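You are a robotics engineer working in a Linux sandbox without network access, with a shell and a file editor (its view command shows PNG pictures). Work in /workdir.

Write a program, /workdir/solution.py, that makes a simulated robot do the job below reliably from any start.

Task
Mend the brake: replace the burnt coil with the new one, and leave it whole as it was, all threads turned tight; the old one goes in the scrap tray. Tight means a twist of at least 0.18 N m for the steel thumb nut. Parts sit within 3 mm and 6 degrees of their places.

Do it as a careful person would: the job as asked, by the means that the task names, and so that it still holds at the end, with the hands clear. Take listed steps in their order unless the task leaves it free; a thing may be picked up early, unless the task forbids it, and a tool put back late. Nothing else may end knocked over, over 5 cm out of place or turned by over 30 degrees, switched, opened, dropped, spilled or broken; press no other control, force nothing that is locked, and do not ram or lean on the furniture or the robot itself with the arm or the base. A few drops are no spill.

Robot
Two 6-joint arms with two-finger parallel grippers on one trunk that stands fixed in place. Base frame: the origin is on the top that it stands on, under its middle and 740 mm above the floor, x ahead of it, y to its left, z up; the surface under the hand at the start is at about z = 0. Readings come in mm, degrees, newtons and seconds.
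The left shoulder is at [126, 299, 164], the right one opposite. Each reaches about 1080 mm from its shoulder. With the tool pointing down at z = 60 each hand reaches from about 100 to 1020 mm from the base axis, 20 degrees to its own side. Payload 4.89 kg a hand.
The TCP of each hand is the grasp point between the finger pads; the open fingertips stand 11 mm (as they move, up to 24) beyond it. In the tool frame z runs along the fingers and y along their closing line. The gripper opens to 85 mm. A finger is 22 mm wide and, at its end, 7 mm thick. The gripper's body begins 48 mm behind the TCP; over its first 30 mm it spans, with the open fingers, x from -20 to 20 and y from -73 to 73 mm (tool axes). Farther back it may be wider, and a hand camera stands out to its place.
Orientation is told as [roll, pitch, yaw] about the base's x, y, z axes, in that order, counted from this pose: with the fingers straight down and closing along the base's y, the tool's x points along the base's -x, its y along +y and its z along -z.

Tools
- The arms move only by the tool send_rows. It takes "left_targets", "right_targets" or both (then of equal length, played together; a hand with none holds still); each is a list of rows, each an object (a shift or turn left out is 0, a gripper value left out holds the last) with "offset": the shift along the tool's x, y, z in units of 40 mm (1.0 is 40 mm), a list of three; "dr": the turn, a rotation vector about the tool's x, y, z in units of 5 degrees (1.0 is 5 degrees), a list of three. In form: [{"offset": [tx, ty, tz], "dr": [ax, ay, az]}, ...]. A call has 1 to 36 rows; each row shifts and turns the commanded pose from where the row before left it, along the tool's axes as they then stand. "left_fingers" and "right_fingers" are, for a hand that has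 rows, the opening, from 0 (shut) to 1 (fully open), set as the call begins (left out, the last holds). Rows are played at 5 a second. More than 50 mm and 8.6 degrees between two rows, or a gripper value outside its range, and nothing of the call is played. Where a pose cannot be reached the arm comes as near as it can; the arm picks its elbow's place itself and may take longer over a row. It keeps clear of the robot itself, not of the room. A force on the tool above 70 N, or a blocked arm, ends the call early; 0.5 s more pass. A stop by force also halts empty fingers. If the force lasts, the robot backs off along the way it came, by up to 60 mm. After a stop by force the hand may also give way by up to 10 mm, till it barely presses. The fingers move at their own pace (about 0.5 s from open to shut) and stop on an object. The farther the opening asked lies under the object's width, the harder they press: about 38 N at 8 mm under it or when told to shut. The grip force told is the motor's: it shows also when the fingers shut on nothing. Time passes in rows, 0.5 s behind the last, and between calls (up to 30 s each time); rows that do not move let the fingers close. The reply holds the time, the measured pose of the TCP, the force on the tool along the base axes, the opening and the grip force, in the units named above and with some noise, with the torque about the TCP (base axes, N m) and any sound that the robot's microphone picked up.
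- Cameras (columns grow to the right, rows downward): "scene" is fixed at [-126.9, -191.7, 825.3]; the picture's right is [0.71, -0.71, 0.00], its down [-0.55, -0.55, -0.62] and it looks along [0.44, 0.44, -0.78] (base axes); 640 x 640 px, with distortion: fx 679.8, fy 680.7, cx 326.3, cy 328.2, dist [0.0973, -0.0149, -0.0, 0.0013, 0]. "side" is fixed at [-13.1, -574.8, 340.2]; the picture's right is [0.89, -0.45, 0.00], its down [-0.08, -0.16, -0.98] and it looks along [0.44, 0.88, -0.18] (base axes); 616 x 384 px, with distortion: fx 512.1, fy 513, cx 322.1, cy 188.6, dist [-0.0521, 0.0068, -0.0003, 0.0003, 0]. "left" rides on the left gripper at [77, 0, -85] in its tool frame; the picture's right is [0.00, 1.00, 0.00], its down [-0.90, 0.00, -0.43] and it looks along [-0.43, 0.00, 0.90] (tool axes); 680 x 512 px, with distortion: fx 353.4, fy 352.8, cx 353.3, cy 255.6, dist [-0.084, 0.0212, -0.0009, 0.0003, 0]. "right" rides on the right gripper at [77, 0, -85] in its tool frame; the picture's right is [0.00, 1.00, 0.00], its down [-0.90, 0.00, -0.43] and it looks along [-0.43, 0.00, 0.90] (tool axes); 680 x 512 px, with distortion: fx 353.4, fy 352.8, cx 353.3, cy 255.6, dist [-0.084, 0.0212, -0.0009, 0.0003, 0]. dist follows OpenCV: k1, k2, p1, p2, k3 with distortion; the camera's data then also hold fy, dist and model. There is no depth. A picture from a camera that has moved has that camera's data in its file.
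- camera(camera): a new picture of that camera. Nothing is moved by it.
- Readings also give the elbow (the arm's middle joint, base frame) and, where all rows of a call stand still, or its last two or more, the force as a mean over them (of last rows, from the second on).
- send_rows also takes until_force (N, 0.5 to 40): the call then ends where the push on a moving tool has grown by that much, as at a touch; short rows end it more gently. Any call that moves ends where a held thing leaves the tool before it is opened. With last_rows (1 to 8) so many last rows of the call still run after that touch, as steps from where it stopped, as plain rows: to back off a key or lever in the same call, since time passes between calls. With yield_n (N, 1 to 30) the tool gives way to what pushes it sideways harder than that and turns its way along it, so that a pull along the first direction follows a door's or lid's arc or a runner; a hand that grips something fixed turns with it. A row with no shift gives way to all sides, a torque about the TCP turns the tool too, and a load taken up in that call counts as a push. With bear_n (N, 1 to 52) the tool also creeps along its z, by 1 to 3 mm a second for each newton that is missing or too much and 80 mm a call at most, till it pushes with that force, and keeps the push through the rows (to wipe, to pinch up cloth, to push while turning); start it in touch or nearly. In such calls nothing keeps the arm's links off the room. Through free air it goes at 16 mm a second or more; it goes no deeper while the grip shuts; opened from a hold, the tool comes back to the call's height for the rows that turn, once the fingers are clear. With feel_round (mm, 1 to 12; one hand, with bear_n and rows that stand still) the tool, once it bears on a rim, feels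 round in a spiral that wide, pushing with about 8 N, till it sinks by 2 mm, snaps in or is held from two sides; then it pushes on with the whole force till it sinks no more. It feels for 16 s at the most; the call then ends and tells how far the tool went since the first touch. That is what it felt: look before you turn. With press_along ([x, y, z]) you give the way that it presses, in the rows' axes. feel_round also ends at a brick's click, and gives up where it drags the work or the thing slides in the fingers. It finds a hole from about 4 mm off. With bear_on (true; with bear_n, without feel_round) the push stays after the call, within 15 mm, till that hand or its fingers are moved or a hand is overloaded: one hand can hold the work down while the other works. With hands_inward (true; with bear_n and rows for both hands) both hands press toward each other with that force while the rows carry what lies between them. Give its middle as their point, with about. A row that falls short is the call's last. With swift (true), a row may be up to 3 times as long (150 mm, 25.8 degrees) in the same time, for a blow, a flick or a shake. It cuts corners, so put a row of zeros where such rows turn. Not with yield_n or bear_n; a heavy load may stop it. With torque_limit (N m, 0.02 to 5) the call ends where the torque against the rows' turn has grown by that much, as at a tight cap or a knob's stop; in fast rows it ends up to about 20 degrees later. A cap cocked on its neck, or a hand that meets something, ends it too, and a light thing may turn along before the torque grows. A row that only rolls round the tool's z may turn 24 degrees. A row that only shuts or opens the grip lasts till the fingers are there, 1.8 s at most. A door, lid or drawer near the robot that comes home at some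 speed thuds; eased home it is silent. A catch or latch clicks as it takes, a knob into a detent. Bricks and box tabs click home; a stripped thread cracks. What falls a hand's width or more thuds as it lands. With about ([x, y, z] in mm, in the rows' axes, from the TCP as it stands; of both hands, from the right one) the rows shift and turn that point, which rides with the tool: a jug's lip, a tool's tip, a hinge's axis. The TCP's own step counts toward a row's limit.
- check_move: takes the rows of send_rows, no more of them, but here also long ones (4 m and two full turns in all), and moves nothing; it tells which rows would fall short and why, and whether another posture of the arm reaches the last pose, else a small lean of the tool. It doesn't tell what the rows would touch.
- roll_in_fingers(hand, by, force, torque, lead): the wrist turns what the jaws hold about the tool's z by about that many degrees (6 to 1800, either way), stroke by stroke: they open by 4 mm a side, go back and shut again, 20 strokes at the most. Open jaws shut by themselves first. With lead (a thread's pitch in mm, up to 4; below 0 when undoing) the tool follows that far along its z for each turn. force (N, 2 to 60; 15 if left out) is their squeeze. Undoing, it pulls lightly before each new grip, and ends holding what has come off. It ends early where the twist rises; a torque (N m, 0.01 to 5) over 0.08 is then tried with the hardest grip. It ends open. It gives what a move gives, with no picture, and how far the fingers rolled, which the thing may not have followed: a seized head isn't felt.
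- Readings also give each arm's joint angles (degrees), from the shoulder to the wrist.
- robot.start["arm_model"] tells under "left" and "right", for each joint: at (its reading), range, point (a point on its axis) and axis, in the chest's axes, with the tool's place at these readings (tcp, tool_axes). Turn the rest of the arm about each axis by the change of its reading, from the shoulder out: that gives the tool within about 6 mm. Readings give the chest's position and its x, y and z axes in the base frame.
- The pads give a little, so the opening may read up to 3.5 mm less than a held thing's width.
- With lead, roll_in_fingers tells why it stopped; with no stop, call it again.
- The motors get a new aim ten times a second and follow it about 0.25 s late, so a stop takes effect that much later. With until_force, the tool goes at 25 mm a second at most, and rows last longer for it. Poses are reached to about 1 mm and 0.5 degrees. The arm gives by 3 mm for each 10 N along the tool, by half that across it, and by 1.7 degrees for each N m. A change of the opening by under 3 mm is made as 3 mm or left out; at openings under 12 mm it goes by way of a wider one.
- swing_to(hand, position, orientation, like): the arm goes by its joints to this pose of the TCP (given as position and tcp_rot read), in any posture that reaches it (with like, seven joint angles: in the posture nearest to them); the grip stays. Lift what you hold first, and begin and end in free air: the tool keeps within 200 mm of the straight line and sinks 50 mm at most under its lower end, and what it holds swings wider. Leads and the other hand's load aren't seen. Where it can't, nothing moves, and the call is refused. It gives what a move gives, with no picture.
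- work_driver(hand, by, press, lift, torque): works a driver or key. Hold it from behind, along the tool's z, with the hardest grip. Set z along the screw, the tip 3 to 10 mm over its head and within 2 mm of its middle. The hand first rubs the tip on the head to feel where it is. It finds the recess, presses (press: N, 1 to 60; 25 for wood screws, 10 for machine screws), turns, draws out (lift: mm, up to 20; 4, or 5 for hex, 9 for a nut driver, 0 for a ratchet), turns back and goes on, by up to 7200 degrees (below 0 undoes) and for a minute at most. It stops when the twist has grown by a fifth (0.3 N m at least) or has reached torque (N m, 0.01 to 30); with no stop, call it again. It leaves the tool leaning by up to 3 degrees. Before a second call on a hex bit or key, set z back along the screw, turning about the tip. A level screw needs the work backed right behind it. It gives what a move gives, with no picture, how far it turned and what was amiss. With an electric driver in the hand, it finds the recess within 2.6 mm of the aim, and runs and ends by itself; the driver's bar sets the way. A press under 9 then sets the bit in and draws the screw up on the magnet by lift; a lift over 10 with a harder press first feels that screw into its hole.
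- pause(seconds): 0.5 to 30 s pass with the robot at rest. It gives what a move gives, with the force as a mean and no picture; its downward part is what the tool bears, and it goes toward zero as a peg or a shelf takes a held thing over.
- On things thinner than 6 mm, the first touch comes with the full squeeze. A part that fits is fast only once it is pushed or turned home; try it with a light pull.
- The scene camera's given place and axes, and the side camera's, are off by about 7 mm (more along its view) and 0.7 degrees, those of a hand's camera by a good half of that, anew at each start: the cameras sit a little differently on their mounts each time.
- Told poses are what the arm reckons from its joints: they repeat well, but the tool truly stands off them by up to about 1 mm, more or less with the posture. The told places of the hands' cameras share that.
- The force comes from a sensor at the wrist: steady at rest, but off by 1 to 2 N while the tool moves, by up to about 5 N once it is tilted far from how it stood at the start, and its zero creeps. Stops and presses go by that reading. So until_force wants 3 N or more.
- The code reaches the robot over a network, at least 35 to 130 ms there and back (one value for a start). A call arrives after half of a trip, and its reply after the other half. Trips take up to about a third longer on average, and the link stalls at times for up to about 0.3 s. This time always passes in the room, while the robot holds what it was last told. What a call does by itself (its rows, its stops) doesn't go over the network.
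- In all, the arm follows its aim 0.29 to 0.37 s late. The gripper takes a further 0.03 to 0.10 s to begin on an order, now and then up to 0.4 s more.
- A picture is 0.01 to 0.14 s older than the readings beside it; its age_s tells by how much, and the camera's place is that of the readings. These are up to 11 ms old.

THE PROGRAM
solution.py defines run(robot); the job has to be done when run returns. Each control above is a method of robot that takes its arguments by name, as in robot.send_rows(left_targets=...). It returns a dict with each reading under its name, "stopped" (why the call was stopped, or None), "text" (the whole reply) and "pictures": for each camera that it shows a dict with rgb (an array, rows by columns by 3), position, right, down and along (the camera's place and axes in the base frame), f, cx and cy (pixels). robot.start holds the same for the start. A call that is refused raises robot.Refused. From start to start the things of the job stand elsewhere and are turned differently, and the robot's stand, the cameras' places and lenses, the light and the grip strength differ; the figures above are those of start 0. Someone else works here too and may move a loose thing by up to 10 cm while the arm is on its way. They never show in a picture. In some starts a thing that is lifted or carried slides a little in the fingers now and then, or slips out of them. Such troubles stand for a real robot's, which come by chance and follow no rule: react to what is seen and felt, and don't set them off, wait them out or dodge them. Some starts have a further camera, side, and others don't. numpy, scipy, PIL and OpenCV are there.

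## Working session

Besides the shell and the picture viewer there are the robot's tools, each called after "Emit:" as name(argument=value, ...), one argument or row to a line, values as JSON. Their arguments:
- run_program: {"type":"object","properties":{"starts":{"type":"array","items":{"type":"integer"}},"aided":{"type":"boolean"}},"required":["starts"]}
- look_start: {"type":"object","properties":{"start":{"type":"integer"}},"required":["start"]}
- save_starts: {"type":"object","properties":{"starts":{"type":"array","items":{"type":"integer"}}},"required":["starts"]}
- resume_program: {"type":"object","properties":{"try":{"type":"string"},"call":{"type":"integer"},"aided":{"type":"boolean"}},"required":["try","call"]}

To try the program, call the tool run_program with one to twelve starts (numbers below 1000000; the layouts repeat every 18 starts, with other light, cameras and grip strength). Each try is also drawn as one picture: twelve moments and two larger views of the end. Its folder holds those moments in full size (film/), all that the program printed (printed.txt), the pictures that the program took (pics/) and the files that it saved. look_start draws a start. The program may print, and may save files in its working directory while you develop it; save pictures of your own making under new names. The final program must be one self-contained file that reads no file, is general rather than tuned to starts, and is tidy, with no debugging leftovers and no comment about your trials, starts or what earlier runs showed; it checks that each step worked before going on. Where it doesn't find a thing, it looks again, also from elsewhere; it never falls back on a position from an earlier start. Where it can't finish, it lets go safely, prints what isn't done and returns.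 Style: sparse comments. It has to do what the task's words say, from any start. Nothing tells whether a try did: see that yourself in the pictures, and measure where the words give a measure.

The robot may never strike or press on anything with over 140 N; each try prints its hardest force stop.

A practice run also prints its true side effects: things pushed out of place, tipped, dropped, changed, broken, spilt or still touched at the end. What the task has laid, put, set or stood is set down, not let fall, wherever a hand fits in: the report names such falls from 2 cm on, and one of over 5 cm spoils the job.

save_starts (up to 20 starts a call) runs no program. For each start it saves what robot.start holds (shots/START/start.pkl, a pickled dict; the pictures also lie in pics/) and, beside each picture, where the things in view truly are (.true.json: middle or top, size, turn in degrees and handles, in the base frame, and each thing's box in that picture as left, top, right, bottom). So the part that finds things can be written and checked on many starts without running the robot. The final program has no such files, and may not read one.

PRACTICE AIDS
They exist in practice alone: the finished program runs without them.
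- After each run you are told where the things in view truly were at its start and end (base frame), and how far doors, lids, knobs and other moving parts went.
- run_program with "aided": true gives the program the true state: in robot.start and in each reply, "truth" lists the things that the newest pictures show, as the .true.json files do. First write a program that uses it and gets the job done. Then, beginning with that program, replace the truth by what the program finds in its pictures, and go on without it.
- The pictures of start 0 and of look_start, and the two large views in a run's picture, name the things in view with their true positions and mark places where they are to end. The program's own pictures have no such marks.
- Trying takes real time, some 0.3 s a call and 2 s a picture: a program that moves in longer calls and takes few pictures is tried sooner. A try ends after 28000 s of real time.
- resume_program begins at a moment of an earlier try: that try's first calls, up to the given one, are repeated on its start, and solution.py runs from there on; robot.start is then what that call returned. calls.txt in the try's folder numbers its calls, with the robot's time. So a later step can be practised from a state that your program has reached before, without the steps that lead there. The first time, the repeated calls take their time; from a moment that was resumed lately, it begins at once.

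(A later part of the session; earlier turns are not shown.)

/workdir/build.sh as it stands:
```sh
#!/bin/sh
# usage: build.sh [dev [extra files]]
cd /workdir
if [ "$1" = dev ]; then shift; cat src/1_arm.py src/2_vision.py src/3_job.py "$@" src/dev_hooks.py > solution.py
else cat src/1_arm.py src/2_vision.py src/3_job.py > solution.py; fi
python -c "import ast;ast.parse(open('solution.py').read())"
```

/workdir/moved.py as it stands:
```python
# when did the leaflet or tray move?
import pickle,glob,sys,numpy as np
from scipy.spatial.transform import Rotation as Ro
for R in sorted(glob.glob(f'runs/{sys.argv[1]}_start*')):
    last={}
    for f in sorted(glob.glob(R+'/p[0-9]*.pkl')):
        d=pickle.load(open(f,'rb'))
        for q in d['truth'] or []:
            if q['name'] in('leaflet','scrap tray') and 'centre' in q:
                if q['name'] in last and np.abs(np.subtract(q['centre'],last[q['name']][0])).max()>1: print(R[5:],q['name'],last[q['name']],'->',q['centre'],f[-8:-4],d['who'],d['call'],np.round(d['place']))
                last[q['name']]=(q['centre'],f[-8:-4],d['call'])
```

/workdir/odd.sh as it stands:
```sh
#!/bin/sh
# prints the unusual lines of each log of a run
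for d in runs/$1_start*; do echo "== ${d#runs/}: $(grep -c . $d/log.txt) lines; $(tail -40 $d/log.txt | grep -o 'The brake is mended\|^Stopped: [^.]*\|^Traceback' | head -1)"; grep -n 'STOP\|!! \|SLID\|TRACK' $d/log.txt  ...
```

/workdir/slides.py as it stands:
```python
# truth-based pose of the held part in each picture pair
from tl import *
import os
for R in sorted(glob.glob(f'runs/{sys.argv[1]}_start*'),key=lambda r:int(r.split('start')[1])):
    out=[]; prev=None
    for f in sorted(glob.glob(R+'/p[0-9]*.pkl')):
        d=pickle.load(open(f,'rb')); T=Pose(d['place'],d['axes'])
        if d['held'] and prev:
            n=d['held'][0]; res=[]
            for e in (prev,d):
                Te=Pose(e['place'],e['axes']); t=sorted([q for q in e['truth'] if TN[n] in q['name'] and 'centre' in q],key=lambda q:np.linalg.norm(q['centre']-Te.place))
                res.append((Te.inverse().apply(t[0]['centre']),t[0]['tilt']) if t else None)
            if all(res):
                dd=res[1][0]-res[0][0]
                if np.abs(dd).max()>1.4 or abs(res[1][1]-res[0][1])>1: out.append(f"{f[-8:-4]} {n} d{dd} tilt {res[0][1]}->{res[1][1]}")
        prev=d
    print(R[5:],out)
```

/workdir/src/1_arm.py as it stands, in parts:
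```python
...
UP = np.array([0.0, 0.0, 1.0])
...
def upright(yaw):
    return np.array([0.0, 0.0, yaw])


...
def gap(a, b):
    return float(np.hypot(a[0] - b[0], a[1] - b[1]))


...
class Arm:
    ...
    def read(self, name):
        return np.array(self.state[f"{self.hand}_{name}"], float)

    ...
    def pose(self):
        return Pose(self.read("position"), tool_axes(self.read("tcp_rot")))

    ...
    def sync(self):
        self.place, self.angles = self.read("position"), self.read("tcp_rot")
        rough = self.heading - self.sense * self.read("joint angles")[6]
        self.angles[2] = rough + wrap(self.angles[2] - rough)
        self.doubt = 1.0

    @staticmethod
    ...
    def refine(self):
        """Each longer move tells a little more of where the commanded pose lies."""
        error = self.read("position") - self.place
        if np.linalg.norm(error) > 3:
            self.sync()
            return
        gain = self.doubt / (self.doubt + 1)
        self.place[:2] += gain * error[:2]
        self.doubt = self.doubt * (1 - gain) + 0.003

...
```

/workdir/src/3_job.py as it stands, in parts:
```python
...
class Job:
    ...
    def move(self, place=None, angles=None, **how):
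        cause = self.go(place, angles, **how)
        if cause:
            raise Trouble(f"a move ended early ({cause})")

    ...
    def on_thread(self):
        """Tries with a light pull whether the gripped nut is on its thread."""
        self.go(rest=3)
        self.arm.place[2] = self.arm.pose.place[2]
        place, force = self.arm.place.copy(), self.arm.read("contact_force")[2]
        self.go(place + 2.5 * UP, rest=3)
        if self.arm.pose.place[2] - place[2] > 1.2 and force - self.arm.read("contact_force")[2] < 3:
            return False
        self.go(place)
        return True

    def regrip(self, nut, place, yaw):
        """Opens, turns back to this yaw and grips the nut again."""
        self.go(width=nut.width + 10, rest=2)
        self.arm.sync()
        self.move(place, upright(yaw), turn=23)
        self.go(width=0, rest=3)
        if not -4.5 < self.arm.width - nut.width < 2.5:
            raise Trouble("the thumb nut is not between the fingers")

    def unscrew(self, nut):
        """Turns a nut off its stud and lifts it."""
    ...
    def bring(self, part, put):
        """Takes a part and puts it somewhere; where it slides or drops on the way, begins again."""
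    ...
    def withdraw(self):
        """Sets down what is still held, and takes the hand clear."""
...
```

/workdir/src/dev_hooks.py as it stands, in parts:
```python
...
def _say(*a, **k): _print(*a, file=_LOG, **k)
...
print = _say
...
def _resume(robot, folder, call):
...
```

Emit:
run_program(
  starts=[9,10,14,101,102,103,104,105,106,107],
  aided=true,
)

```text
start 9: the program ran to its end; ended at 876 s after 473 calls; force stops 0; side effects: none; picture: runs/020_start9/film.png
truly, at the start (base frame, mm): spool brake body middle [225.0, 150.0, 43.0], turned -90.0 degrees; new coil middle [235.0, 308.0, 15.0], turned 45.0 degrees; steel coil shell middle [225.0, 150.0, 37.0], turned -90.0 degrees; lined brake disc middle [225.0, 150.0, 60.0], turned -90.0 degrees; orange brake bridge middle [225.0, 150.0, 73.0], turned -90.0 degrees; steel thumb nut middle [225.0, 205.0, 86.0], turned -90.0 degrees; steel thumb nut middle [225.0, 95.0, 86.0], turned -90.0 degrees; scrap tray top [174.0, -90.0, 4.0], turned -88.0 degrees; leaflet middle [514.0, 36.0, 133.0], turned -81.0 degrees
truly, at the end (base frame, mm): spool brake body middle [225.0, 150.0, 43.0], turned -90.0 degrees; steel coil shell middle [225.0, 150.0, 37.0], turned -95.0 degrees; lined brake disc middle [225.0, 150.0, 60.0], turned -94.0 degrees; orange brake bridge middle [225.0, 150.0, 73.0], turned -90.0 degrees; steel thumb nut middle [225.0, 205.0, 86.0], turned 26.0 degrees; steel thumb nut middle [225.0, 95.0, 86.0], turned 42.0 degrees; burnt coil middle [176.0, -91.0, 19.0], turned -90.0 degrees; scrap tray top [174.0, -90.0, 4.0], turned -88.0 degrees; leaflet middle [514.0, 36.0, 133.0], turned -81.0 degrees; scrap tray middle [174.0, -90.0, 14.0], turned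 -88.0 degrees

start 10: the program ran to its end; ended at 1000 s after 586 calls; force stops 0; side effects: none; picture: runs/020_start10/film.png
truly, at the start (base frame, mm): spool brake body middle [175.0, 100.0, 43.0], turned -90.0 degrees; new coil middle [299.0, 178.0, 15.0], turned -12.0 degrees; steel coil shell middle [175.0, 100.0, 37.0], turned -90.0 degrees; lined brake disc middle [175.0, 100.0, 60.0], turned -90.0 degrees; orange brake bridge middle [175.0, 100.0, 73.0], turned -90.0 degrees; steel thumb nut middle [175.0, 155.0, 86.0], turned -90.0 degrees; steel thumb nut middle [175.0, 45.0, 86.0], turned -90.0 degrees; scrap tray top [257.0, -73.0, 4.0], turned -53.0 degrees; leaflet middle [570.0, -16.0, 133.0], turned -82.0 degrees; scrap tray middle [257.0, -73.0, 14.0], turned -53.0 degrees
truly, at the end (base frame, mm): spool brake body middle [175.0, 100.0, 43.0], turned -90.0 degrees; new coil middle [175.0, 100.0, 35.0], turned 3.0 degrees; steel coil shell middle [175.0, 101.0, 37.0], turned -90.0 degrees; lined brake disc middle [175.0, 100.0, 60.0], turned -90.0 degrees; orange brake bridge middle [175.0, 101.0, 73.0], turned -90.0 degrees; steel thumb nut middle [175.0, 155.0, 86.0], turned 57.0 degrees; steel thumb nut middle [175.0, 45.0, 86.0], turned -66.0 degrees; burnt coil middle [256.0, -72.0, 19.0], turned -99.0 degrees; scrap tray top [257.0, -73.0, 4.0], turned -53.0 degrees; scrap tray middle [257.0, -73.0, 14.0], turned -53.0 degrees; leaflet middle [570.0, -16.0, 133.0], turned -82.0 degrees

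start 14: the program ran to its end; ended at 844 s after 468 calls; force stops 0; side effects: none; picture: runs/020_start14/film.png
truly, at the start (base frame, mm): spool brake body middle [275.0, 200.0, 43.0], turned -90.0 degrees; new coil middle [225.0, 430.0, 15.0], turned 80.0 degrees; steel coil shell middle [275.0, 200.0, 37.0], turned -90.0 degrees; lined brake disc middle [275.0, 200.0, 60.0], turned -90.0 degrees; orange brake bridge middle [275.0, 200.0, 73.0], turned -90.0 degrees; steel thumb nut middle [275.0, 255.0, 86.0], turned -90.0 degrees; steel thumb nut middle [275.0, 145.0, 86.0], turned -90.0 degrees; scrap tray top [264.0, -54.0, 4.0], turned -83.0 degrees; leaflet middle [659.0, 115.0, 133.0], turned -92.0 degrees; scrap tray middle [264.0, -54.0, 14.0], turned -83.0 degrees
truly, at the end (base frame, mm): spool brake body middle [275.0, 200.0, 43.0], turned -90.0 degrees; new coil middle [275.0, 200.0, 35.0], turned 45.0 degrees; steel coil shell middle [276.0, 199.0, 37.0], turned -90.0 degrees; lined brake disc middle [275.0, 200.0, 60.0], turned -91.0 degrees; orange brake bridge middle [275.0, 199.0, 73.0], turned -90.0 degrees; steel thumb nut middle [275.0, 255.0, 86.0], turned 24.0 degrees; steel thumb nut middle [275.0, 145.0, 86.0], turned -64.0 degrees; burnt coil middle [267.0, -52.0, 19.0], turned -82.0 degrees; scrap tray top [264.0, -54.0, 4.0], turned -83.0 degrees; leaflet middle [659.0, 115.0, 133.0], turned -92.0 degrees; scrap tray middle [264.0, -54.0, 14.0], turned -83.0 degrees

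start 101: the program ran to its end; ended at 176 s after 98 calls; force stops 0; side effects: sb nut on the floor; picture: runs/020_start101/film.png
truly, at the start (base frame, mm): spool brake body middle [225.0, 50.0, 43.0], turned -90.0 degrees; new coil middle [315.0, 104.0, 15.0], turned 54.0 degrees; steel coil shell middle [225.0, 50.0, 37.0], turned -90.0 degrees; lined brake disc middle [225.0, 50.0, 60.0], turned -90.0 degrees; orange brake bridge middle [225.0, 50.0, 73.0], turned -90.0 degrees; steel thumb nut middle [225.0, 105.0, 86.0], turned -90.0 degrees; steel thumb nut middle [225.0, -5.0, 86.0], turned -90.0 degrees; scrap tray top [149.0, -193.0, 4.0], turned -62.0 degrees; leaflet middle [562.0, -13.0, 133.0], turned -99.0 degrees
truly, at the end (base frame, mm): spool brake body middle [225.0, 50.0, 43.0], turned -90.0 degrees; new coil middle [315.0, 104.0, 15.0], turned 54.0 degrees; steel coil shell middle [225.0, 50.0, 37.0], turned -90.0 degrees; lined brake disc middle [225.0, 50.0, 60.0], turned -90.0 degrees; orange brake bridge middle [225.0, 50.0, 73.0], turned -90.0 degrees; steel thumb nut middle [-1684.0, 520.0, -727.0], turned -14.0 degrees; steel thumb nut middle [225.0, -5.0, 86.0], turned -90.0 degrees; scrap tray top [149.0, -193.0, 4.0], turned -62.0 degrees; leaflet middle [562.0, -13.0, 133.0], turned -99.0 degrees; scrap tray middle [149.0, -193.0, 14.0], turned -62.0 degrees

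start 102: the program ran to its end; ended at 799 s after 436 calls; force stops 0; side effects: none; picture: runs/020_start102/film.png
truly, at the start (base frame, mm): spool brake body middle [225.0, 150.0, 43.0], turned -90.0 degrees; new coil middle [293.0, 265.0, 15.0], turned -77.0 degrees; steel coil shell middle [225.0, 150.0, 37.0], turned -90.0 degrees; lined brake disc middle [225.0, 150.0, 60.0], turned -90.0 degrees; orange brake bridge middle [225.0, 150.0, 73.0], turned -90.0 degrees; steel thumb nut middle [225.0, 205.0, 86.0], turned -90.0 degrees; steel thumb nut middle [225.0, 95.0, 86.0], turned -90.0 degrees; scrap tray top [345.0, -58.0, 4.0], turned -90.0 degrees; leaflet middle [614.0, 47.0, 133.0], turned -82.0 degrees; scrap tray middle [345.0, -58.0, 14.0], turned -90.0 degrees
truly, at the end (base frame, mm): spool brake body middle [225.0, 150.0, 43.0], turned -90.0 degrees; new coil middle [225.0, 150.0, 35.0], turned -76.0 degrees; steel coil shell middle [226.0, 150.0, 37.0], turned -90.0 degrees; lined brake disc middle [225.0, 150.0, 60.0], turned -90.0 degrees; orange brake bridge middle [225.0, 150.0, 73.0], turned -90.0 degrees; steel thumb nut middle [225.0, 205.0, 86.0], turned 86.0 degrees; steel thumb nut middle [225.0, 95.0, 86.0], turned 40.0 degrees; burnt coil middle [345.0, -57.0, 19.0], turned -90.0 degrees; scrap tray top [345.0, -58.0, 4.0], turned -90.0 degrees; scrap tray middle [345.0, -58.0, 14.0], turned -90.0 degrees; leaflet middle [614.0, 47.0, 133.0], turned -82.0 degrees

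start 103: the program ran to its end; ended at 837 s after 468 calls; force stops 0; side effects: none; picture: runs/020_start103/film.png
truly, at the start (base frame, mm): spool brake body middle [125.0, 50.0, 43.0], turned -90.0 degrees; new coil middle [116.0, 256.0, 15.0], turned 14.0 degrees; steel coil shell middle [125.0, 50.0, 37.0], turned -90.0 degrees; lined brake disc middle [125.0, 50.0, 60.0], turned -90.0 degrees; orange brake bridge middle [125.0, 50.0, 73.0], turned -90.0 degrees; steel thumb nut middle [125.0, 105.0, 86.0], turned -90.0 degrees; steel thumb nut middle [125.0, -5.0, 86.0], turned -90.0 degrees; scrap tray top [129.0, -256.0, 4.0], turned -80.0 degrees; leaflet middle [462.0, 103.0, 133.0], turned -81.0 degrees
truly, at the end (base frame, mm): spool brake body middle [125.0, 50.0, 43.0], turned -90.0 degrees; new coil middle [125.0, 50.0, 35.0], turned 15.0 degrees; steel coil shell middle [125.0, 50.0, 37.0], turned -90.0 degrees; lined brake disc middle [125.0, 50.0, 60.0], turned -90.0 degrees; orange brake bridge middle [125.0, 50.0, 73.0], turned -90.0 degrees; steel thumb nut middle [125.0, 105.0, 86.0], turned 26.0 degrees; steel thumb nut middle [125.0, -5.0, 86.0], turned 45.0 degrees; burnt coil middle [128.0, -248.0, 19.0], turned 95.0 degrees; scrap tray top [129.0, -256.0, 4.0], turned -80.0 degrees; leaflet middle [462.0, 103.0, 133.0], turned -81.0 degrees; scrap tray middle [129.0, -256.0, 14.0], turned -80.0 degrees

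start 104: the program ran to its end; ended at 874 s after 466 calls; force stops 0; side effects: none; picture: runs/020_start104/film.png
truly, at the start (base frame, mm): spool brake body middle [275.0, 200.0, 43.0], turned -90.0 degrees; new coil middle [225.0, 430.0, 15.0], turned 80.0 degrees; steel coil shell middle [275.0, 200.0, 37.0], turned -90.0 degrees; lined brake disc middle [275.0, 200.0, 60.0], turned -90.0 degrees; orange brake bridge middle [275.0, 200.0, 73.0], turned -90.0 degrees; steel thumb nut middle [275.0, 255.0, 86.0], turned -90.0 degrees; steel thumb nut middle [275.0, 145.0, 86.0], turned -90.0 degrees; scrap tray top [264.0, -54.0, 4.0], turned -83.0 degrees; scrap tray middle [264.0, -54.0, 14.0], turned -83.0 degrees; leaflet middle [659.0, 115.0, 133.0], turned -92.0 degrees
truly, at the end (base frame, mm): spool brake body middle [275.0, 200.0, 43.0], turned -90.0 degrees; new coil middle [275.0, 200.0, 35.0], turned 46.0 degrees; steel coil shell middle [276.0, 200.0, 37.0], turned -90.0 degrees; lined brake disc middle [275.0, 200.0, 60.0], turned -89.0 degrees; orange brake bridge middle [274.0, 200.0, 73.0], turned -90.0 degrees; steel thumb nut middle [275.0, 255.0, 86.0], turned 27.0 degrees; steel thumb nut middle [275.0, 145.0, 86.0], turned 39.0 degrees; burnt coil middle [265.0, -55.0, 19.0], turned -83.0 degrees; scrap tray top [264.0, -54.0, 4.0], turned -83.0 degrees; leaflet middle [659.0, 115.0, 133.0], turned -92.0 degrees; scrap tray middle [264.0, -54.0, 14.0], turned -83.0 degrees

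start 105: the program ran to its end; ended at 825 s after 425 calls; force stops 0; side effects: none; picture: runs/020_start105/film.png
truly, at the start (base frame, mm): spool brake body middle [275.0, 200.0, 43.0], turned -90.0 degrees; new coil middle [161.0, 266.0, 15.0], turned -70.0 degrees; steel coil shell middle [275.0, 200.0, 37.0], turned -90.0 degrees; lined brake disc middle [275.0, 200.0, 60.0], turned -90.0 degrees; orange brake bridge middle [275.0, 200.0, 73.0], turned -90.0 degrees; steel thumb nut middle [275.0, 255.0, 86.0], turned -90.0 degrees; steel thumb nut middle [275.0, 145.0, 86.0], turned -90.0 degrees; scrap tray top [276.0, -56.0, 4.0], turned -83.0 degrees; leaflet middle [620.0, 87.0, 133.0], turned -84.0 degrees; scrap tray middle [276.0, -56.0, 14.0], turned -83.0 degrees
truly, at the end (base frame, mm): spool brake body middle [275.0, 200.0, 43.0], turned -90.0 degrees; new coil middle [275.0, 200.0, 35.0], turned -78.0 degrees; steel coil shell middle [276.0, 200.0, 37.0], turned -90.0 degrees; lined brake disc middle [275.0, 200.0, 60.0], turned -90.0 degrees; orange brake bridge middle [275.0, 200.0, 73.0], turned -91.0 degrees; steel thumb nut middle [275.0, 255.0, 86.0], turned 44.0 degrees; steel thumb nut middle [275.0, 145.0, 86.0], turned 36.0 degrees; burnt coil middle [279.0, -58.0, 19.0], turned -80.0 degrees; scrap tray top [276.0, -56.0, 4.0], turned -83.0 degrees; leaflet middle [620.0, 87.0, 133.0], turned -84.0 degrees; scrap tray middle [276.0, -56.0, 14.0], turned -83.0 degrees

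start 106: the program ran to its end; ended at 966 s after 532 calls; force stops 0; side effects: none; picture: runs/020_start106/film.png
truly, at the start (base frame, mm): spool brake body middle [225.0, 150.0, 43.0], turned -90.0 degrees; new coil middle [205.0, 427.0, 15.0], turned -94.0 degrees; steel coil shell middle [225.0, 150.0, 37.0], turned -90.0 degrees; lined brake disc middle [225.0, 150.0, 60.0], turned -90.0 degrees; orange brake bridge middle [225.0, 150.0, 73.0], turned -90.0 degrees; steel thumb nut middle [225.0, 205.0, 86.0], turned -90.0 degrees; steel thumb nut middle [225.0, 95.0, 86.0], turned -90.0 degrees; scrap tray top [156.0, -154.0, 4.0], turned -62.0 degrees; leaflet middle [572.0, 181.0, 133.0], turned -85.0 degrees; scrap tray middle [156.0, -154.0, 14.0], turned -62.0 degrees
truly, at the end (base frame, mm): spool brake body middle [225.0, 150.0, 43.0], turned -90.0 degrees; new coil middle [225.0, 150.0, 35.0], turned -134.0 degrees; steel coil shell middle [225.0, 150.0, 37.0], turned -90.0 degrees; lined brake disc middle [225.0, 150.0, 60.0], turned -93.0 degrees; orange brake bridge middle [226.0, 150.0, 73.0], turned -90.0 degrees; steel thumb nut middle [225.0, 205.0, 86.0], turned 86.0 degrees; steel thumb nut middle [225.0, 95.0, 86.0], turned -47.0 degrees; burnt coil middle [155.0, -153.0, 19.0], turned -107.0 degrees; scrap tray top [156.0, -154.0, 4.0], turned -62.0 degrees; leaflet middle [572.0, 181.0, 133.0], turned -85.0 degrees

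start 107: the program ran to its end; ended at 834 s after 427 calls; force stops 0; side effects: none; picture: runs/020_start107/film.png
truly, at the start (base frame, mm): spool brake body middle [225.0, 150.0, 43.0], turned -90.0 degrees; new coil middle [370.0, 184.0, 15.0], turned 103.0 degrees; steel coil shell middle [225.0, 150.0, 37.0], turned -90.0 degrees; lined brake disc middle [225.0, 150.0, 60.0], turned -90.0 degrees; orange brake bridge middle [225.0, 150.0, 73.0], turned -90.0 degrees; steel thumb nut middle [225.0, 205.0, 86.0], turned -90.0 degrees; steel thumb nut middle [225.0, 95.0, 86.0], turned -90.0 degrees; scrap tray top [173.0, -128.0, 4.0], turned -91.0 degrees; leaflet middle [532.0, 193.0, 133.0], turned -90.0 degrees; scrap tray middle [173.0, -128.0, 14.0], turned -91.0 degrees
truly, at the end (base frame, mm): spool brake body middle [225.0, 150.0, 43.0], turned -90.0 degrees; new coil middle [225.0, 149.0, 35.0], turned 104.0 degrees; steel coil shell middle [225.0, 149.0, 37.0], turned -90.0 degrees; lined brake disc middle [225.0, 150.0, 60.0], turned -90.0 degrees; orange brake bridge middle [226.0, 150.0, 73.0], turned -90.0 degrees; steel thumb nut middle [225.0, 205.0, 86.0], turned 56.0 degrees; steel thumb nut middle [225.0, 95.0, 86.0], turned 42.0 degrees; burnt coil middle [172.0, -128.0, 19.0], turned -90.0 degrees; scrap tray top [173.0, -128.0, 4.0], turned -91.0 degrees; leaflet middle [532.0, 193.0, 133.0], turned -90.0 degrees; scrap tray middle [173.0, -128.0, 14.0], turned -91.0 degrees
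```

```bash
cd /workdir; ./odd.sh 020 8; tail -n 22 runs/020_start101/log.txt | cut -c1-200; python moved.py 020
```

```text
== 020_start10: 104 lines; The brake is mended
69:   STOP 366 send_rows stopped in row 7 (right hand): the held thing left the tool; the commanded pose is now the measured one
70:  !! take: the thumb nut slipped out of the fingers call 366 pic 40 at [328.   70.4 125.9]
75:  TRACK p45 [298.33 112.1    7.14] tilt 179 true ('steel thumb nut', [299.0, 111.0, 8.0], 180)
78:   STOP 394 send_rows stopped in row 7 (right hand): the held thing left the tool; the commanded pose is now the measured one
79:  !! stand_up: the thumb nut slipped out of the fingers call 394 pic 46 at [295.1 116.5 123.3]
80:  !! take: the thumb nut slipped out of the fingers call 394 pic 46 at [295.1 116.5 123.3]
88:  TRACK p71 [302.95 113.79  12.34] tilt 87 true ('steel thumb nut', [303.0, 113.0, 13.0], 90)
94:  TRACK p78 [280.76 103.46   7.46] tilt 1 true ('steel thumb nut', [281.0, 103.0, 8.0], 0)
== 020_start101: 7 lines; Stopped: the thumb nut is not between the fingers
6:T T T T T T T T   !! unscrew: the thumb nut is not between the fingers call 96 pic 9 at [224.7 105.7 111.9]
== 020_start102: 81 lines; The brake is mended
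13:  past p13 SLID [ 0.    0.   -1.75] pitch 0.2
67:  past p37 SLID [0.  0.  1.5] pitch -0.3
77:  past p42 SLID [-0.18  0.    1.25] pitch 0.9
== 020_start103: 76 lines; The brake is mended
== 020_start104: 78 lines; The brake is mended
== 020_start105: 75 lines; The brake is mended
== 020_start106: 94 lines; The brake is mended
13:   STOP 155 send_rows stopped in row 14 (right hand): the held thing left the tool; the commanded pose is now the measured one
14:  !! park: the thumb nut slipped out of the fingers call 155 pic 13 at [330.4  99.2 139. ]
19:  TRACK p18 [318.2   78.07   6.83] tilt 179 true ('steel thumb nut', [318.0, 79.0, 8.0], 180)
25:  TRACK p25 [341.49  68.37   7.08] tilt 0 true ('steel thumb nut', [341.0, 69.0, 8.0], 0)
== 020_start107: 76 lines; The brake is mended
13:  past p13 SLID [0.  0.  1.5] pitch 0.2
19:  past p15 SLID [-0.71  0.    4.83] pitch 5.2
72:  past p40 SLID [ 0.15  0.   -1.5 ] pitch -0.8
== 020_start14: 78 lines; The brake is mended
73:  past p40 SLID [ 0.    0.   -1.25] pitch -0.1
== 020_start9: 101 lines; The brake is mended
23:  past p17 SLID [0. 0. 2.] pitch 0.0
41:  past p25 SLID [-2.15  0.    5.62] pitch 10.1
45:  past p26 SLID [ 0.87  0.   -2.45] pitch -3.9
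49:  !! fit_in: the new coil would not go into its seat call 255 pic 27 at [225.2 148.9  59. ]
52:  past p27 SLID [-1.3   0.    5.82] pitch 6.1
53:   STOP 261 send_rows stopped in row 4 (right hand): the held thing left the tool; the commanded pose is now the measured one
54:  !! lower: the new coil slipped out of the fingers call 261 pic 28 at [271.6 298.9 103.2]
55:  !! park: the new coil slipped out of the fingers call 261 pic 28 at [271.6 298.9 103.2]
survey  call 0 t 0 pic 0
  sight p7 True [313.72 104.87   0.29]
  brake [224.16  50.74   0.29] -90.25 err [-5.04 -0.77 -6.03 -0.19 -0.01 -0.04]
unscrew thumb nut call 29 t 38 pic 8
  lower [224.16 105.49 104.54] -> None F [0.7 0.3 0.8]
T T T T T T T T   !! unscrew: the thumb nut is not between the fingers call 96 pic 9 at [224.7 105.7 111.9]
Stopped: the thumb nut is not between the fingers. Not done: taking off the thumb nut; taking off the thumb nut; taking off the bridge; taking off the brake disc; taking off the coil shell; putting th
```

```bash
cd /workdir && cp src/x.py src/x_toss.py && cat > src/x.py <<'E'


def run(robot):
    job = _resume(robot, '020_start101', 29); arm = job.arm
    go = job.go
    def logged(place=None, angles=None, **how):
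        r = go(place, angles, **how)
        _say(f'\n{robot.calls} aim {arm.place[2]:.2f} at {arm.pose.place} yaw {arm.yaw:.0f} F {arm.read("contact_force")} w {arm.width:.1f} {r}', end='')
        return r
    job.go = logged
    with suppress(Trouble): job.unscrew(job.nuts[0])
E
./build.sh dev src/x.py
```

```text
(no output)
```

Emit:
resume_program(
  try="020_start101",
  call=29,
  aided=true,
)

```text
start 101: the program ran to its end; ended at 38 s after 0 calls; force stops 0; side effects: none; picture: runs/021_start101/film.png
truly, at the start (base frame, mm): spool brake body middle [225.0, 50.0, 43.0], turned -90.0 degrees; new coil middle [315.0, 104.0, 15.0], turned 54.0 degrees; steel coil shell middle [225.0, 50.0, 37.0], turned -90.0 degrees; lined brake disc middle [225.0, 50.0, 60.0], turned -90.0 degrees; orange brake bridge middle [225.0, 50.0, 73.0], turned -90.0 degrees; steel thumb nut middle [225.0, 105.0, 86.0], turned -90.0 degrees; steel thumb nut middle [225.0, -5.0, 86.0], turned -90.0 degrees; scrap tray top [149.0, -193.0, 4.0], turned -62.0 degrees; leaflet middle [562.0, -13.0, 133.0], turned -99.0 degrees
truly, at the end (base frame, mm): spool brake body middle [225.0, 50.0, 43.0], turned -90.0 degrees; new coil middle [315.0, 104.0, 15.0], turned 54.0 degrees; steel coil shell middle [225.0, 50.0, 37.0], turned -90.0 degrees; lined brake disc middle [225.0, 50.0, 60.0], turned -90.0 degrees; orange brake bridge middle [225.0, 50.0, 73.0], turned -90.0 degrees; steel thumb nut middle [225.0, 105.0, 86.0], turned -90.0 degrees; steel thumb nut middle [225.0, -5.0, 86.0], turned -90.0 degrees; scrap tray top [149.0, -193.0, 4.0], turned -62.0 degrees; scrap tray middle [149.0, -193.0, 14.0], turned -62.0 degrees; leaflet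 middle [562.0, -13.0, 133.0], turned -99.0 degrees
CRASH
```

```bash
cd /workdir && tail -n 6 runs/021_start101/log.txt | cut -c1-200
```

```text
                   ~~~~~~^^^^^^
  File "solution.py", line 1353, in _state
    _pk.dump((own, parts, arm), open(f'state{job.robot.calls}.pkl', 'wb'))
    ~~~~~~~~^^^^^^^^^^^^^^^^^^^^^^^^^^^^^^^^^^^^^^^^^^^^^^^^^^^^^^^^^^^^^^
AttributeError: Can't get local object 'run.<locals>.logged'
```

```bash
cd /workdir && cat > src/x.py <<'E'


def run(robot):
    job = _resume(robot, '020_start101', 29); arm = job.arm
    go = Job.go
    def logged(self, place=None, angles=None, **how):
        r = go(self, place, angles, **how)
        _say(f'\n{robot.calls} aim {arm.place[2]:.2f} at {arm.pose.place} yaw {arm.yaw:.0f} F {arm.read("contact_force")} w {arm.width:.1f} {r}', end='')
        return r
    Job.go = logged
    with suppress(Trouble): job.unscrew(job.nuts[0])
E
./build.sh dev src/x.py
```

```text
(no output)
```

Emit:
resume_program(
  try="020_start101",
  call=29,
  aided=true,
)

```text
start 101: the program ran to its end; ended at 238 s after 100 calls; force stops 0; side effects: sb nut is still touched; picture: runs/022_start101/film.png
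truly, at the start (base frame, mm): spool brake body middle [225.0, 50.0, 43.0], turned -90.0 degrees; new coil middle [315.0, 104.0, 15.0], turned 54.0 degrees; steel coil shell middle [225.0, 50.0, 37.0], turned -90.0 degrees; lined brake disc middle [225.0, 50.0, 60.0], turned -90.0 degrees; orange brake bridge middle [225.0, 50.0, 73.0], turned -90.0 degrees; steel thumb nut middle [225.0, 105.0, 86.0], turned -90.0 degrees; steel thumb nut middle [225.0, -5.0, 86.0], turned -90.0 degrees; scrap tray top [149.0, -193.0, 4.0], turned -62.0 degrees; leaflet middle [562.0, -13.0, 133.0], turned -99.0 degrees
truly, at the end (base frame, mm): spool brake body middle [225.0, 50.0, 43.0], turned -90.0 degrees; new coil middle [315.0, 104.0, 15.0], turned 54.0 degrees; steel coil shell middle [225.0, 50.0, 37.0], turned -90.0 degrees; lined brake disc middle [225.0, 50.0, 60.0], turned -90.0 degrees; orange brake bridge middle [225.0, 50.0, 73.0], turned -90.0 degrees; steel thumb nut middle [222.0, 118.0, 112.0], turned 28.0 degrees; steel thumb nut middle [225.0, -5.0, 86.0], turned -90.0 degrees; scrap tray top [149.0, -193.0, 4.0], turned -62.0 degrees; scrap tray middle [149.0, -193.0, 14.0], turned -62.0 degrees; leaflet middle [562.0, -13.0, 133.0], turned -99.0 degrees
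```

```bash
cd /workdir && tail -n 36 $(ls -d runs/022_start101)/log.txt | cut -c1-130 | tr -s ' '
```

```text
94 aim 111.80 at [223. 103.8 112.4] yaw 224 F [0.6 0.4 0.3] w 36.4 None
95 aim 111.88 at [221.3 111.9 113.6] yaw -106 F [ 7.7 -0.1 -0.3] w 37.2 None
96 aim 111.88 at [226.6 110.2 114.6] yaw -106 F [24.2 -5.4 1.9] w 25.5 None
97 aim 112.79 at [223.2 103.9 113.6] yaw 224 F [ 11.8 -28.4 2.2] w 25.5 None
98 aim 112.79 at [223.3 103.9 113.5] yaw 224 F [ 12.2 -28.3 2. ] w 25.5 None
99 aim 116.00 at [223.3 103.9 114. ] yaw 224 F [ 11.5 -26.9 -2.9] w 25.5 None
100 aim 113.50 at [223.3 103.9 114. ] yaw 224 F [ 10.8 -27.9 1.8] w 25.5 NoneT 
101 aim 113.50 at [223.4 103.7 113.6] yaw 224 F [0.1 0.4 0.4] w 36.4 None
102 aim 112.79 at [222.1 113.3 113.5] yaw -106 F [5.6 1.2 0. ] w 37.2 None
103 aim 112.79 at [227. 111.9 114.2] yaw -106 F [22.8 -6.1 0.7] w 26.5 None
104 aim 113.71 at [222.8 103.7 113.1] yaw 224 F [ 9.1 -31.9 4. ] w 25.5 None
105 aim 113.71 at [222.9 103.7 113.1] yaw 224 F [ 9. -31.8 3.6] w 25.5 None
106 aim 115.60 at [222.9 103.7 113.5] yaw 224 F [ 9.8 -29.7 -2.3] w 25.5 None
107 aim 113.10 at [222.9 103.7 113.3] yaw 224 F [ 9. -31.6 3. ] w 25.5 NoneT 
108 aim 113.10 at [222.9 103.4 113.1] yaw 224 F [0.4 0.6 0.3] w 36.4 None
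109 aim 113.71 at [222.7 115.6 115.2] yaw -106 F [3.3 0.3 0.3] w 36.9 None
110 aim 113.71 at [227.4 114.4 115.9] yaw -106 F [18.1 -4.7 0.8] w 26.0 None
111 aim 114.63 at [224. 105.1 114.4] yaw 224 F [ 7.6 -35.6 2.3] w 25.5 None
112 aim 114.63 at [224. 105.1 114.4] yaw 224 F [ 7.8 -35.5 2.1] w 25.5 None
113 aim 116.90 at [224. 105.1 114.8] yaw 224 F [ 9.2 -34. 0.2] w 25.5 None
114 aim 114.40 at [224. 105.1 114.8] yaw 224 F [ 8.9 -34.6 1.5] w 25.5 NoneT 
115 aim 114.40 at [224.1 104.7 114.5] yaw 224 F [0.4 0.1 0.6] w 36.4 None
116 aim 114.63 at [222.7 116.8 116.5] yaw -106 F [ 3.1 0.4 -1.4] w 36.9 None
117 aim 114.63 at [227.7 115.4 117.3] yaw -106 F [19.8 -4.4 0.8] w 25.5 None
118 aim 115.54 at [224.8 105.9 115.6] yaw 224 F [ 9.2 -38.1 1.6] w 25.5 None
119 aim 115.54 at [224.9 105.9 115.6] yaw 224 F [ 9.8 -35.6 1.4] w 25.5 None
120 aim 118.10 at [225.1 106. 116.5] yaw 224 F [ 10.4 -34.7 -3.1] w 25.5 None
121 aim 115.60 at [225.1 106. 116.4] yaw 224 F [ 9.5 -35.9 2.5] w 25.5 NoneT 
122 aim 115.60 at [225.2 105.6 116. ] yaw 224 F [ 0.2 0. -0.2] w 36.9 None
123 aim 115.54 at [222.7 116.4 118. ] yaw -106 F [5. 0.4 0.3] w 37.2 None
124 aim 115.54 at [227.7 115.1 118.7] yaw -106 F [22.6 -4.5 0.5] w 25.5 None
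125 aim 116.46 at [220.3 116.9 119. ] yaw 224 F [0.3 0.1 0.2] w 26.0 None
126 aim 116.46 at [220.5 116.5 119.2] yaw 224 F [ 0.9 0.1 -0.2] w 26.0 None
127 aim 121.70 at [220.5 116.6 121.9] yaw 224 F [ 0.5 0.4 -0.2] w 26.0 Nonefree study_grip p1 True w 26.0 held [ 8. 0. 26.

129 aim 137.90 at [220.6 115.6 137.9] yaw 224 F [ 0.6 -0.3 -0.2] w 26.0 None
```

```bash
cd /workdir && head -n 62 runs/022_start101/log.txt | cut -c1-110 | tr -s ' ' | sed -e 's/None//' -e 's/aim //' | awk 'NR<32 || NR%7<4'
```

```text
unscrew thumb nut call 29 t 38 pic 0

30 138.00 at [224.1 105.5 138. ] yaw 90 F [ 0.4 -0.2 -0.1] w 36.4 
34 138.00 at [224.6 106.5 138.4] yaw -106 F [0.6 0.2 0. ] w 36.4 
35 118.00 at [224.6 106.7 118.3] yaw -106 F [0.6 0. 0.5] w 36.4 
36 112.54 at [224.6 105.6 113.3] yaw -106 F [ 1. -0.2 0.2] w 36.4 
37 104.54 at [224.8 105.8 105.5] yaw -106 F [0. 0.2 0.8] w 36.4  lower [224.37 105.54 104.54] -> Non

38 104.54 at [224.8 105.8 105.6] yaw -106 F [0. 0.6 0.6] w 36.4 
39 104.54 at [224. 105.9 103.8] yaw -106 F [0.4 0.1 1. ] w 36.4 
40 104.54 at [225.3 105.3 104.2] yaw -106 F [ 3. -1.2 0.6] w 25.5 
41 105.46 at [225.3 105.3 105. ] yaw 224 F [ 3.8 -1.2 -1.7] w 25.5 
42 105.46 at [225.3 105.3 105. ] yaw 224 F [ 4.1 -1.5 -1.7] w 25.5 
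43 107.50 at [225.3 105.3 105. ] yaw 224 F [ 4.8 -0.2 -6.9] w 25.5 
44 105.00 at [225.3 105.3 105. ] yaw 224 F [ 3.9 -1.5 -2.1] w 25.5 T 
45 105.00 at [225.3 105.3 105. ] yaw 224 F [0.3 0. 0.1] w 36.4 
46 105.46 at [222.9 105.8 105.9] yaw -106 F [0.2 0.4 1. ] w 36.4 
47 105.46 at [225. 105.4 106. ] yaw -106 F [ 6.2 -2.5 1. ] w 25.5 
48 106.38 at [225.5 105.2 106.9] yaw 224 F [ 8.9 -0.9 -0.9] w 25.2 
49 106.38 at [225.5 105.3 106.9] yaw 224 F [ 9. -1.2 -0.5] w 25.2 
50 109.40 at [225.5 105.3 106.9] yaw 224 F [ 7. -0.4 -5.2] w 25.2 
51 106.90 at [225.5 105.3 106.9] yaw 224 F [ 6.5 -1.7 0.1] w 25.2 T 
52 106.90 at [225.6 105.3 106.8] yaw 224 F [0.3 0.4 0.3] w 36.4 
53 106.38 at [221.1 106. 106.7] yaw -106 F [1.2 0.1 0. ] w 36.4 
54 106.38 at [225.1 104.8 107.4] yaw -106 F [11.1 -3.7 0.6] w 25.5 
55 107.29 at [224.8 105.1 108.1] yaw 224 F [10. -4.6 -0.2] w 25.2 
56 107.29 at [224.8 105.1 108.1] yaw 224 F [ 9.9 -4.5 -0.2] w 25.2 
57 110.60 at [224.8 105.1 108.1] yaw 224 F [11.3 -2.7 -7.8] w 25.2 
58 108.10 at [224.8 105.1 108.1] yaw 224 F [10.5 -4.6 -0.5] w 25.2 T 
59 108.10 at [224.9 105. 108.1] yaw 224 F [ 0.3 -0.2 0. ] w 36.4 
60 107.29 at [221.5 106.7 106.8] yaw -106 F [ 0.7 -0.2 0.8] w 36.4 
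64 110.60 at [225.4 105.5 108.1] yaw 224 F [13.6 -0.7 -8.7] w 25.2 
65 108.10 at [225.4 105.5 108.1] yaw 224 F [12.2 -2.7 -1.4] w 25.2 T 
66 108.10 at [225.5 105.5 108.1] yaw 224 F [ 0. -0.5 0.5] w 36.4 
67 108.21 at [220.4 106.6 108.7] yaw -106 F [ 4.2 -0.4 0.1] w 36.9 
71 112.40 at [225.3 105.1 109.9] yaw 224 F [17.8 -5. -4.3] w 26.5 
72 109.90 at [225.3 105.1 109.9] yaw 224 F [17.2 -6.7 -0.4] w 26.5 T 
73 109.90 at [225.4 105.1 109.9] yaw 224 F [ 0.3 -0.3 -0.2] w 35.9 
74 109.13 at [220.3 107.5 108.9] yaw -106 F [5.8 0.8 0. ] w 36.4 
78 112.80 at [224.2 104.3 110.3] yaw 224 F [21.3 -8.9 -5.5] w 25.5 
79 110.30 at [224.1 104.3 110.3] yaw 224 F [ 19.7 -10.2 -0.1] w 25.5 T 
80 110.30 at [224.2 104.2 110.3] yaw 224 F [ 0.9 -0.5 0. ] w 36.4 
81 110.04 at [220.5 109.1 110.3] yaw -106 F [ 6.7 1.1 -0.9] w 37.2 
85 113.20 at [224.3 104.3 110.7] yaw 224 F [ 19.4 -15.8 -5.6] w 25.5 
86 110.70 at [224.3 104.3 110.7] yaw 224 F [ 18.6 -16.7 -1.2] w 25.5 T 
87 110.70 at [224.4 104.2 110.7] yaw 224 F [ 0.1 -0.6 0.3] w 36.4 
88 110.96 at [220.8 110.8 111.9] yaw -106 F [ 8.4 0.6 -1. ] w 37.2 
```

```bash
cd /workdir
python - <<'E'
import glob,re,numpy as np,collections
Z=collections.defaultdict(list)
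for f in glob.glob('runs/020_*/log.txt'):
    for m in re.finditer(r'study_grip p\d+ (\w+) w ([\d.]+) held \[([^\]]*)\] angles \[([^\]]*)\]',open(f,errors='ignore').read()):
        h=np.array(m.group(3).split(),float); a=np.array(m.group(4).split(),float)
        if abs(a[1])<1: Z[round(float(m.group(2))/4)*4].append(h)
for k,v in sorted(Z.items()): v=np.array(v); print(k,len(v),'x',v[:,0].min(),v[:,0].max(),'z',v[:,2].min(),np.median(v[:,2]),v[:,2].max())
s=open('src/3_job.py').read()
def rep(a,b):
    global s
    assert s.count(a)==1,(a,s.count(a)); s=s.replace(a,b)
i=s.index("        self.go(rest=3)\n        self.arm.place[2] = self"); j=s.index("    def regrip(")
s=s[:i]+'''        place, height = self.arm.place.copy(), self.arm.pose.place[2]
        self.go(place + 3 * UP, rest=3)
        if self.arm.pose.place[2] - height > 1.5:
            return False
        self.go(place)
        return True

'''+s[j:]
rep('''        self.go(width=nut.width + 10, rest=2)
        self.arm.sync()
''','''        self.go(width=nut.width + 10, rest=2)
''')
open('src/3_job.py','w').write(s)
E
cat > src/x.py <<'E'


def run(robot):
    job = _resume(robot, '020_start101', 29); arm = job.arm
    go = Job.go
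    def logged(self, place=None, angles=None, **how):
        r = go(self, place, angles, **how)
        if arm.place[2] < 120 and gap(arm.place, job.nuts[0].seat.place + job.brake.place) < 90: _say(f'\n@{robot.calls} off {np.round(arm.pose.place - arm.place, 1)} z {arm.place[2]:.1f} yaw {arm.yaw:.0f} F {np.round(arm.read("contact_force"))} w {arm.width:.0f} {r or ""}', end='')
        return r
    Job.go = logged
    job.bring(job.nuts[0], job.park)
    job.bring(job.nuts[0], job.screw_on)
    job.withdraw()
E
./build.sh dev src/x.py
```

```text
20 18 x 26.44 27.82 z 24.99 26.53 28.06
24 36 x -2.37 0.48 z 25.4 26.25 28.14
28 2 x -0.37 -0.14 z 26.25 26.715 27.18
48 16 x -1.62 0.99 z 27.91 29.28 30.09
52 2 x -0.22 0.49 z 22.6 22.6 22.6
56 34 x -1.52 1.28 z 21.69 28.21 30.41
```

Emit:
resume_program(
  try="020_start101",
  call=29,
  aided=true,
)

```text
start 101: the program ran to its end; ended at 279 s after 110 calls; force stops 0; side effects: none; picture: runs/023_start101/film.png
truly, at the start (base frame, mm): spool brake body middle [225.0, 50.0, 43.0], turned -90.0 degrees; new coil middle [315.0, 104.0, 15.0], turned 54.0 degrees; steel coil shell middle [225.0, 50.0, 37.0], turned -90.0 degrees; lined brake disc middle [225.0, 50.0, 60.0], turned -90.0 degrees; orange brake bridge middle [225.0, 50.0, 73.0], turned -90.0 degrees; steel thumb nut middle [225.0, 105.0, 86.0], turned -90.0 degrees; steel thumb nut middle [225.0, -5.0, 86.0], turned -90.0 degrees; scrap tray top [149.0, -193.0, 4.0], turned -62.0 degrees; leaflet middle [562.0, -13.0, 133.0], turned -99.0 degrees
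truly, at the end (base frame, mm): spool brake body middle [225.0, 50.0, 43.0], turned -90.0 degrees; new coil middle [315.0, 104.0, 15.0], turned 54.0 degrees; steel coil shell middle [225.0, 50.0, 37.0], turned -90.0 degrees; lined brake disc middle [225.0, 50.0, 60.0], turned -90.0 degrees; orange brake bridge middle [225.0, 50.0, 73.0], turned -90.0 degrees; steel thumb nut middle [225.0, 105.0, 86.0], turned 27.0 degrees; steel thumb nut middle [225.0, -5.0, 86.0], turned -90.0 degrees; scrap tray top [149.0, -193.0, 4.0], turned -62.0 degrees; leaflet middle [562.0, -13.0, 133.0], turned -99.0 degrees; scrap tray middle [149.0, -193.0, 14.0], turned -62.0 degrees
```

```bash
cd /workdir && grep -a '^@' runs/023_start101/log.txt | cut -c1-80 | tr -s ' ' | sed -e 's/\. / /g' -e 's/\.\]/]/' -e 's/\[ /[/g' | awk '(/w 3[67]/ && !/yaw 224/ && NR<50) || (NR>=50 && !(/w 3[67]/ && /yaw -106/)) || (NR<50 && /yaw 224/ && /w 2/ && NR%6==0)'
```

```text
@35 off [-0 0.5 -0.1] z 118.0 yaw -106 F [0 -0 1] w 36 
@36 off [-0.1 0.4 0.7] z 112.5 yaw -106 F [1 0 0] w 36 
@37 off [0.2 0.7 0.5] z 104.5 yaw -106 F [0 0 1] w 36 lower [224.42 105.63 
@38 off [0.1 0.7 0.6] z 104.5 yaw -106 F [0 1 1] w 36 
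@39 off [0.1 0.7 0.6] z 104.5 yaw -106 F [0 1 1] w 36 
@45 off [-0.1 0.6 1.2] z 105.5 yaw -106 F [-0 0 0] w 36 
@51 off [0.2 1 1.7] z 106.4 yaw -106 F [-0 0 -0] w 36 
@57 off [-0.4 0.4 2 ] z 107.3 yaw -106 F [1 1 -0] w 36 
@63 off [-0.1 0.3 2.7] z 108.2 yaw -106 F [0 1 0] w 36 
@69 off [0.3 0.3 2.9] z 109.1 yaw -106 F [0 0 1] w 36 
@75 off [-0 0.7 3.8] z 110.0 yaw -106 F [1 1 -0] w 36 
@110 off [-0.5 0.4 1.4] z 109.0 yaw -106 F [-1 5 -1] w 26 T 
@112 off [-0.2 -0.3 0.3] z 109.6 yaw 224 F [2 0 0] w 36 
@113 off [0.3 -0.8 0.5] z 109.6 yaw 224 F [3 -1 1] w 26 
@114 off [0.7 -0.8 0.5] z 108.7 yaw -106 F [4 -4 2] w 26 
@116 off [-0.5 -0.1 -0.5] z 108.7 yaw 224 F [0 0 0] w 36 
@117 off [0.2 -0.9 -0.1] z 108.7 yaw 224 F [3 -3 0] w 25 
@118 off [0.6 -1 -0.3] z 107.8 yaw -106 F [3 -4 3] w 25 
@120 off [-0.4 -0.3 -0.8] z 107.8 yaw 224 F [1 -0 -0] w 36 
@121 off [0.5 -0.7 -1.1] z 107.8 yaw 224 F [3 -2 0] w 25 
@122 off [0.5 -1 -0.8] z 106.9 yaw -106 F [4 -4 0] w 25 
@124 off [-0.7 -0 -1.5] z 106.9 yaw 224 F [0 0 -0] w 36 
@125 off [0.2 -0.7 -1.1] z 106.9 yaw 224 F [4 -3 1] w 25 
@126 off [0.5 -1 -1.3] z 106.0 yaw -106 F [4 -4 3] w 25 
@128 off [-0.8 -0.1 -1.9] z 106.0 yaw 224 F [1 -0 0] w 36 
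@129 off [0.5 -1 -1.8] z 106.0 yaw 224 F [3 -3 1] w 25 
@130 off [0.6 -1.1 -1.6] z 105.0 yaw -106 F [4 -3 4] w 25 
@132 off [-0.5 -0 -2.5] z 105.0 yaw 224 F [0 1 0] w 36 
@133 off [0.3 -0.9 -2.9] z 105.0 yaw 224 F [3 -2 0] w 25 
@134 off [0 0 0] z 102.2 yaw 64 F [1 0 0.] w 25 twist
@136 off [0 0 0] z 102.0 yaw 42 F [0 0 0.] w 35 
```

```bash
cd /workdir && python - <<'E'
def rep(a,b):
    global s
    assert s.count(a)==1,(a,s.count(a)); s=s.replace(a,b)
s=open('src/3_job.py').read()
rep('''        self.move(place, upright(yaw), turn=23)
        self.go(width=0, rest=3)
''','''        self.move(place, upright(yaw), turn=23)
        self.arm.place[2] = self.arm.pose.place[2]  # a thread draws the commanded pose along
        self.go(width=0, rest=3)
''')
open('src/3_job.py','w').write(s)
s=open('src/1_arm.py').read()
rep("        self.doubt = 1.0\n","        self.doubt = np.ones(3)\n")
rep('''        self.place[:2] += gain * error[:2]
        self.doubt = self.doubt * (1 - gain) + 0.003''','''        self.place += gain * error
        self.doubt = self.doubt * (1 - gain) + (0.003, 0.003, 0.3)''')
open('src/1_arm.py','w').write(s)
E
./build.sh dev; sed -n '38,66p' runs/020_start9/log.txt | cut -c1-150; python slides.py 020 | cut -c1-330
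```

```text
  lower [235.   308.58  29.2 ] -> None F [ 0.2 -0.2 -0.2]
  study_grip p24 True w 48.0 held [-1.11  0.   27.91] angles [ 0.  0. 75.]
fit_in new coil call 241 t 434 pic 25
  past p25 SLID [-2.15  0.    5.62] pitch 10.1
  lower [225.01 153.16  53.41] -> 41.59 F [-0.5 -0.1 -2.3]
   STOP 247 send_rows stopped in row 3 (right hand): it sank and bears again, or is held from two sides; the commanded pose is now t
  lower [225.2  152.5   53.41] -> 6.29 F [-0.1  0.1 -2.4]
  past p26 SLID [ 0.87  0.   -2.45] pitch -3.9
  lower [225.01 148.52  45.21] -> 49.69 F [ 0.3 -0.1 -2.2]
   STOP 254 send_rows stopped in row 3 (right hand): it sank and bears again, or is held from two sides; the commanded pose is now t
  lower [225.3  148.8   45.21] -> 13.79 F [ 0.6 -0.2 -1.9]
  !! fit_in: the new coil would not go into its seat call 255 pic 27 at [225.2 148.9  59. ]
the new coil would not go into its seat
park new coil call 255 t 467 pic 27
  past p27 SLID [-1.3   0.    5.82] pitch 6.1
   STOP 261 send_rows stopped in row 4 (right hand): the held thing left the tool; the commanded pose is now the measured one
  !! lower: the new coil slipped out of the fingers call 261 pic 28 at [271.6 298.9 103.2]
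  !! park: the new coil slipped out of the fingers call 261 pic 28 at [271.6 298.9 103.2]
the new coil slipped out of the fingers
take new coil call 261 t 475 pic 28
stand_up new coil call 261 t 475 pic 28
  FALLEN p28+6 [270.17 300.43] ['0.95@[279 298  15]']
  TRACK p33 [278.96 298.06  14.58] tilt 0 true ('new coil', [279.0, 298.0, 15.0], 0)
  sight p34 True [278.72 298.16  -0.21]
  lower [278.72 298.16  29.2 ] -> None F [-0.1  0.2  0.3]
  study_grip p35 True w 47.5 held [ 0.39  0.   28.81] angles [  0.   0. -60.]
fit_in new coil call 290 t 512 pic 36
  lower [225.01 150.2   48.64] -> 0.16 F [ 0.2  0.5 -2.4]
take coil shell call 298 t 525 pic 37
020_start9 ['p015 bridge d[ 0.54 -0.18  2.1 ] tilt 0->3', 'p025 new coil d[ 0.53  0.21 12.9 ] tilt 0->0', 'p026 new coil d[-0.51 -0.52 -1.17] tilt 0->2', 'p027 new coil d[ 1.18 -0.22 -0.34] tilt 2->0', 'p039 coil shell d[0.7  0.34 2.7 ] tilt 0->0', 'p048 thumb nut d[ 0.54  0.42 -1.8 ] tilt 0->0']
020_start10 ['p072 thumb nut d[ -49.97  126.49 -121.15] tilt 90->10']
020_start14 ['p034 bridge d[-0.25  0.39  2.11] tilt 0->3']
020_start101 []
020_start102 []
020_start103 ['p021 burnt coil d[ 0.78 -0.86  0.3 ] tilt 0->18']
020_start104 ['p010 thumb nut d[-0.57  1.77  0.29] tilt 0->0']
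020_start105 []
020_start106 ['p019 thumb nut d[  50.7    20.89 -124.27] tilt 0->100', 'p034 coil shell d[1.09 1.67 0.3 ] tilt 0->0', 'p043 coil shell d[-1.32 -1.84  0.6 ] tilt 0->0', 'p049 bridge d[-0.14  1.59  0.05] tilt 0->0', 'p055 thumb nut d[ 2.13 -0.08 -0.8 ] tilt 0->0']
020_start107 []
```

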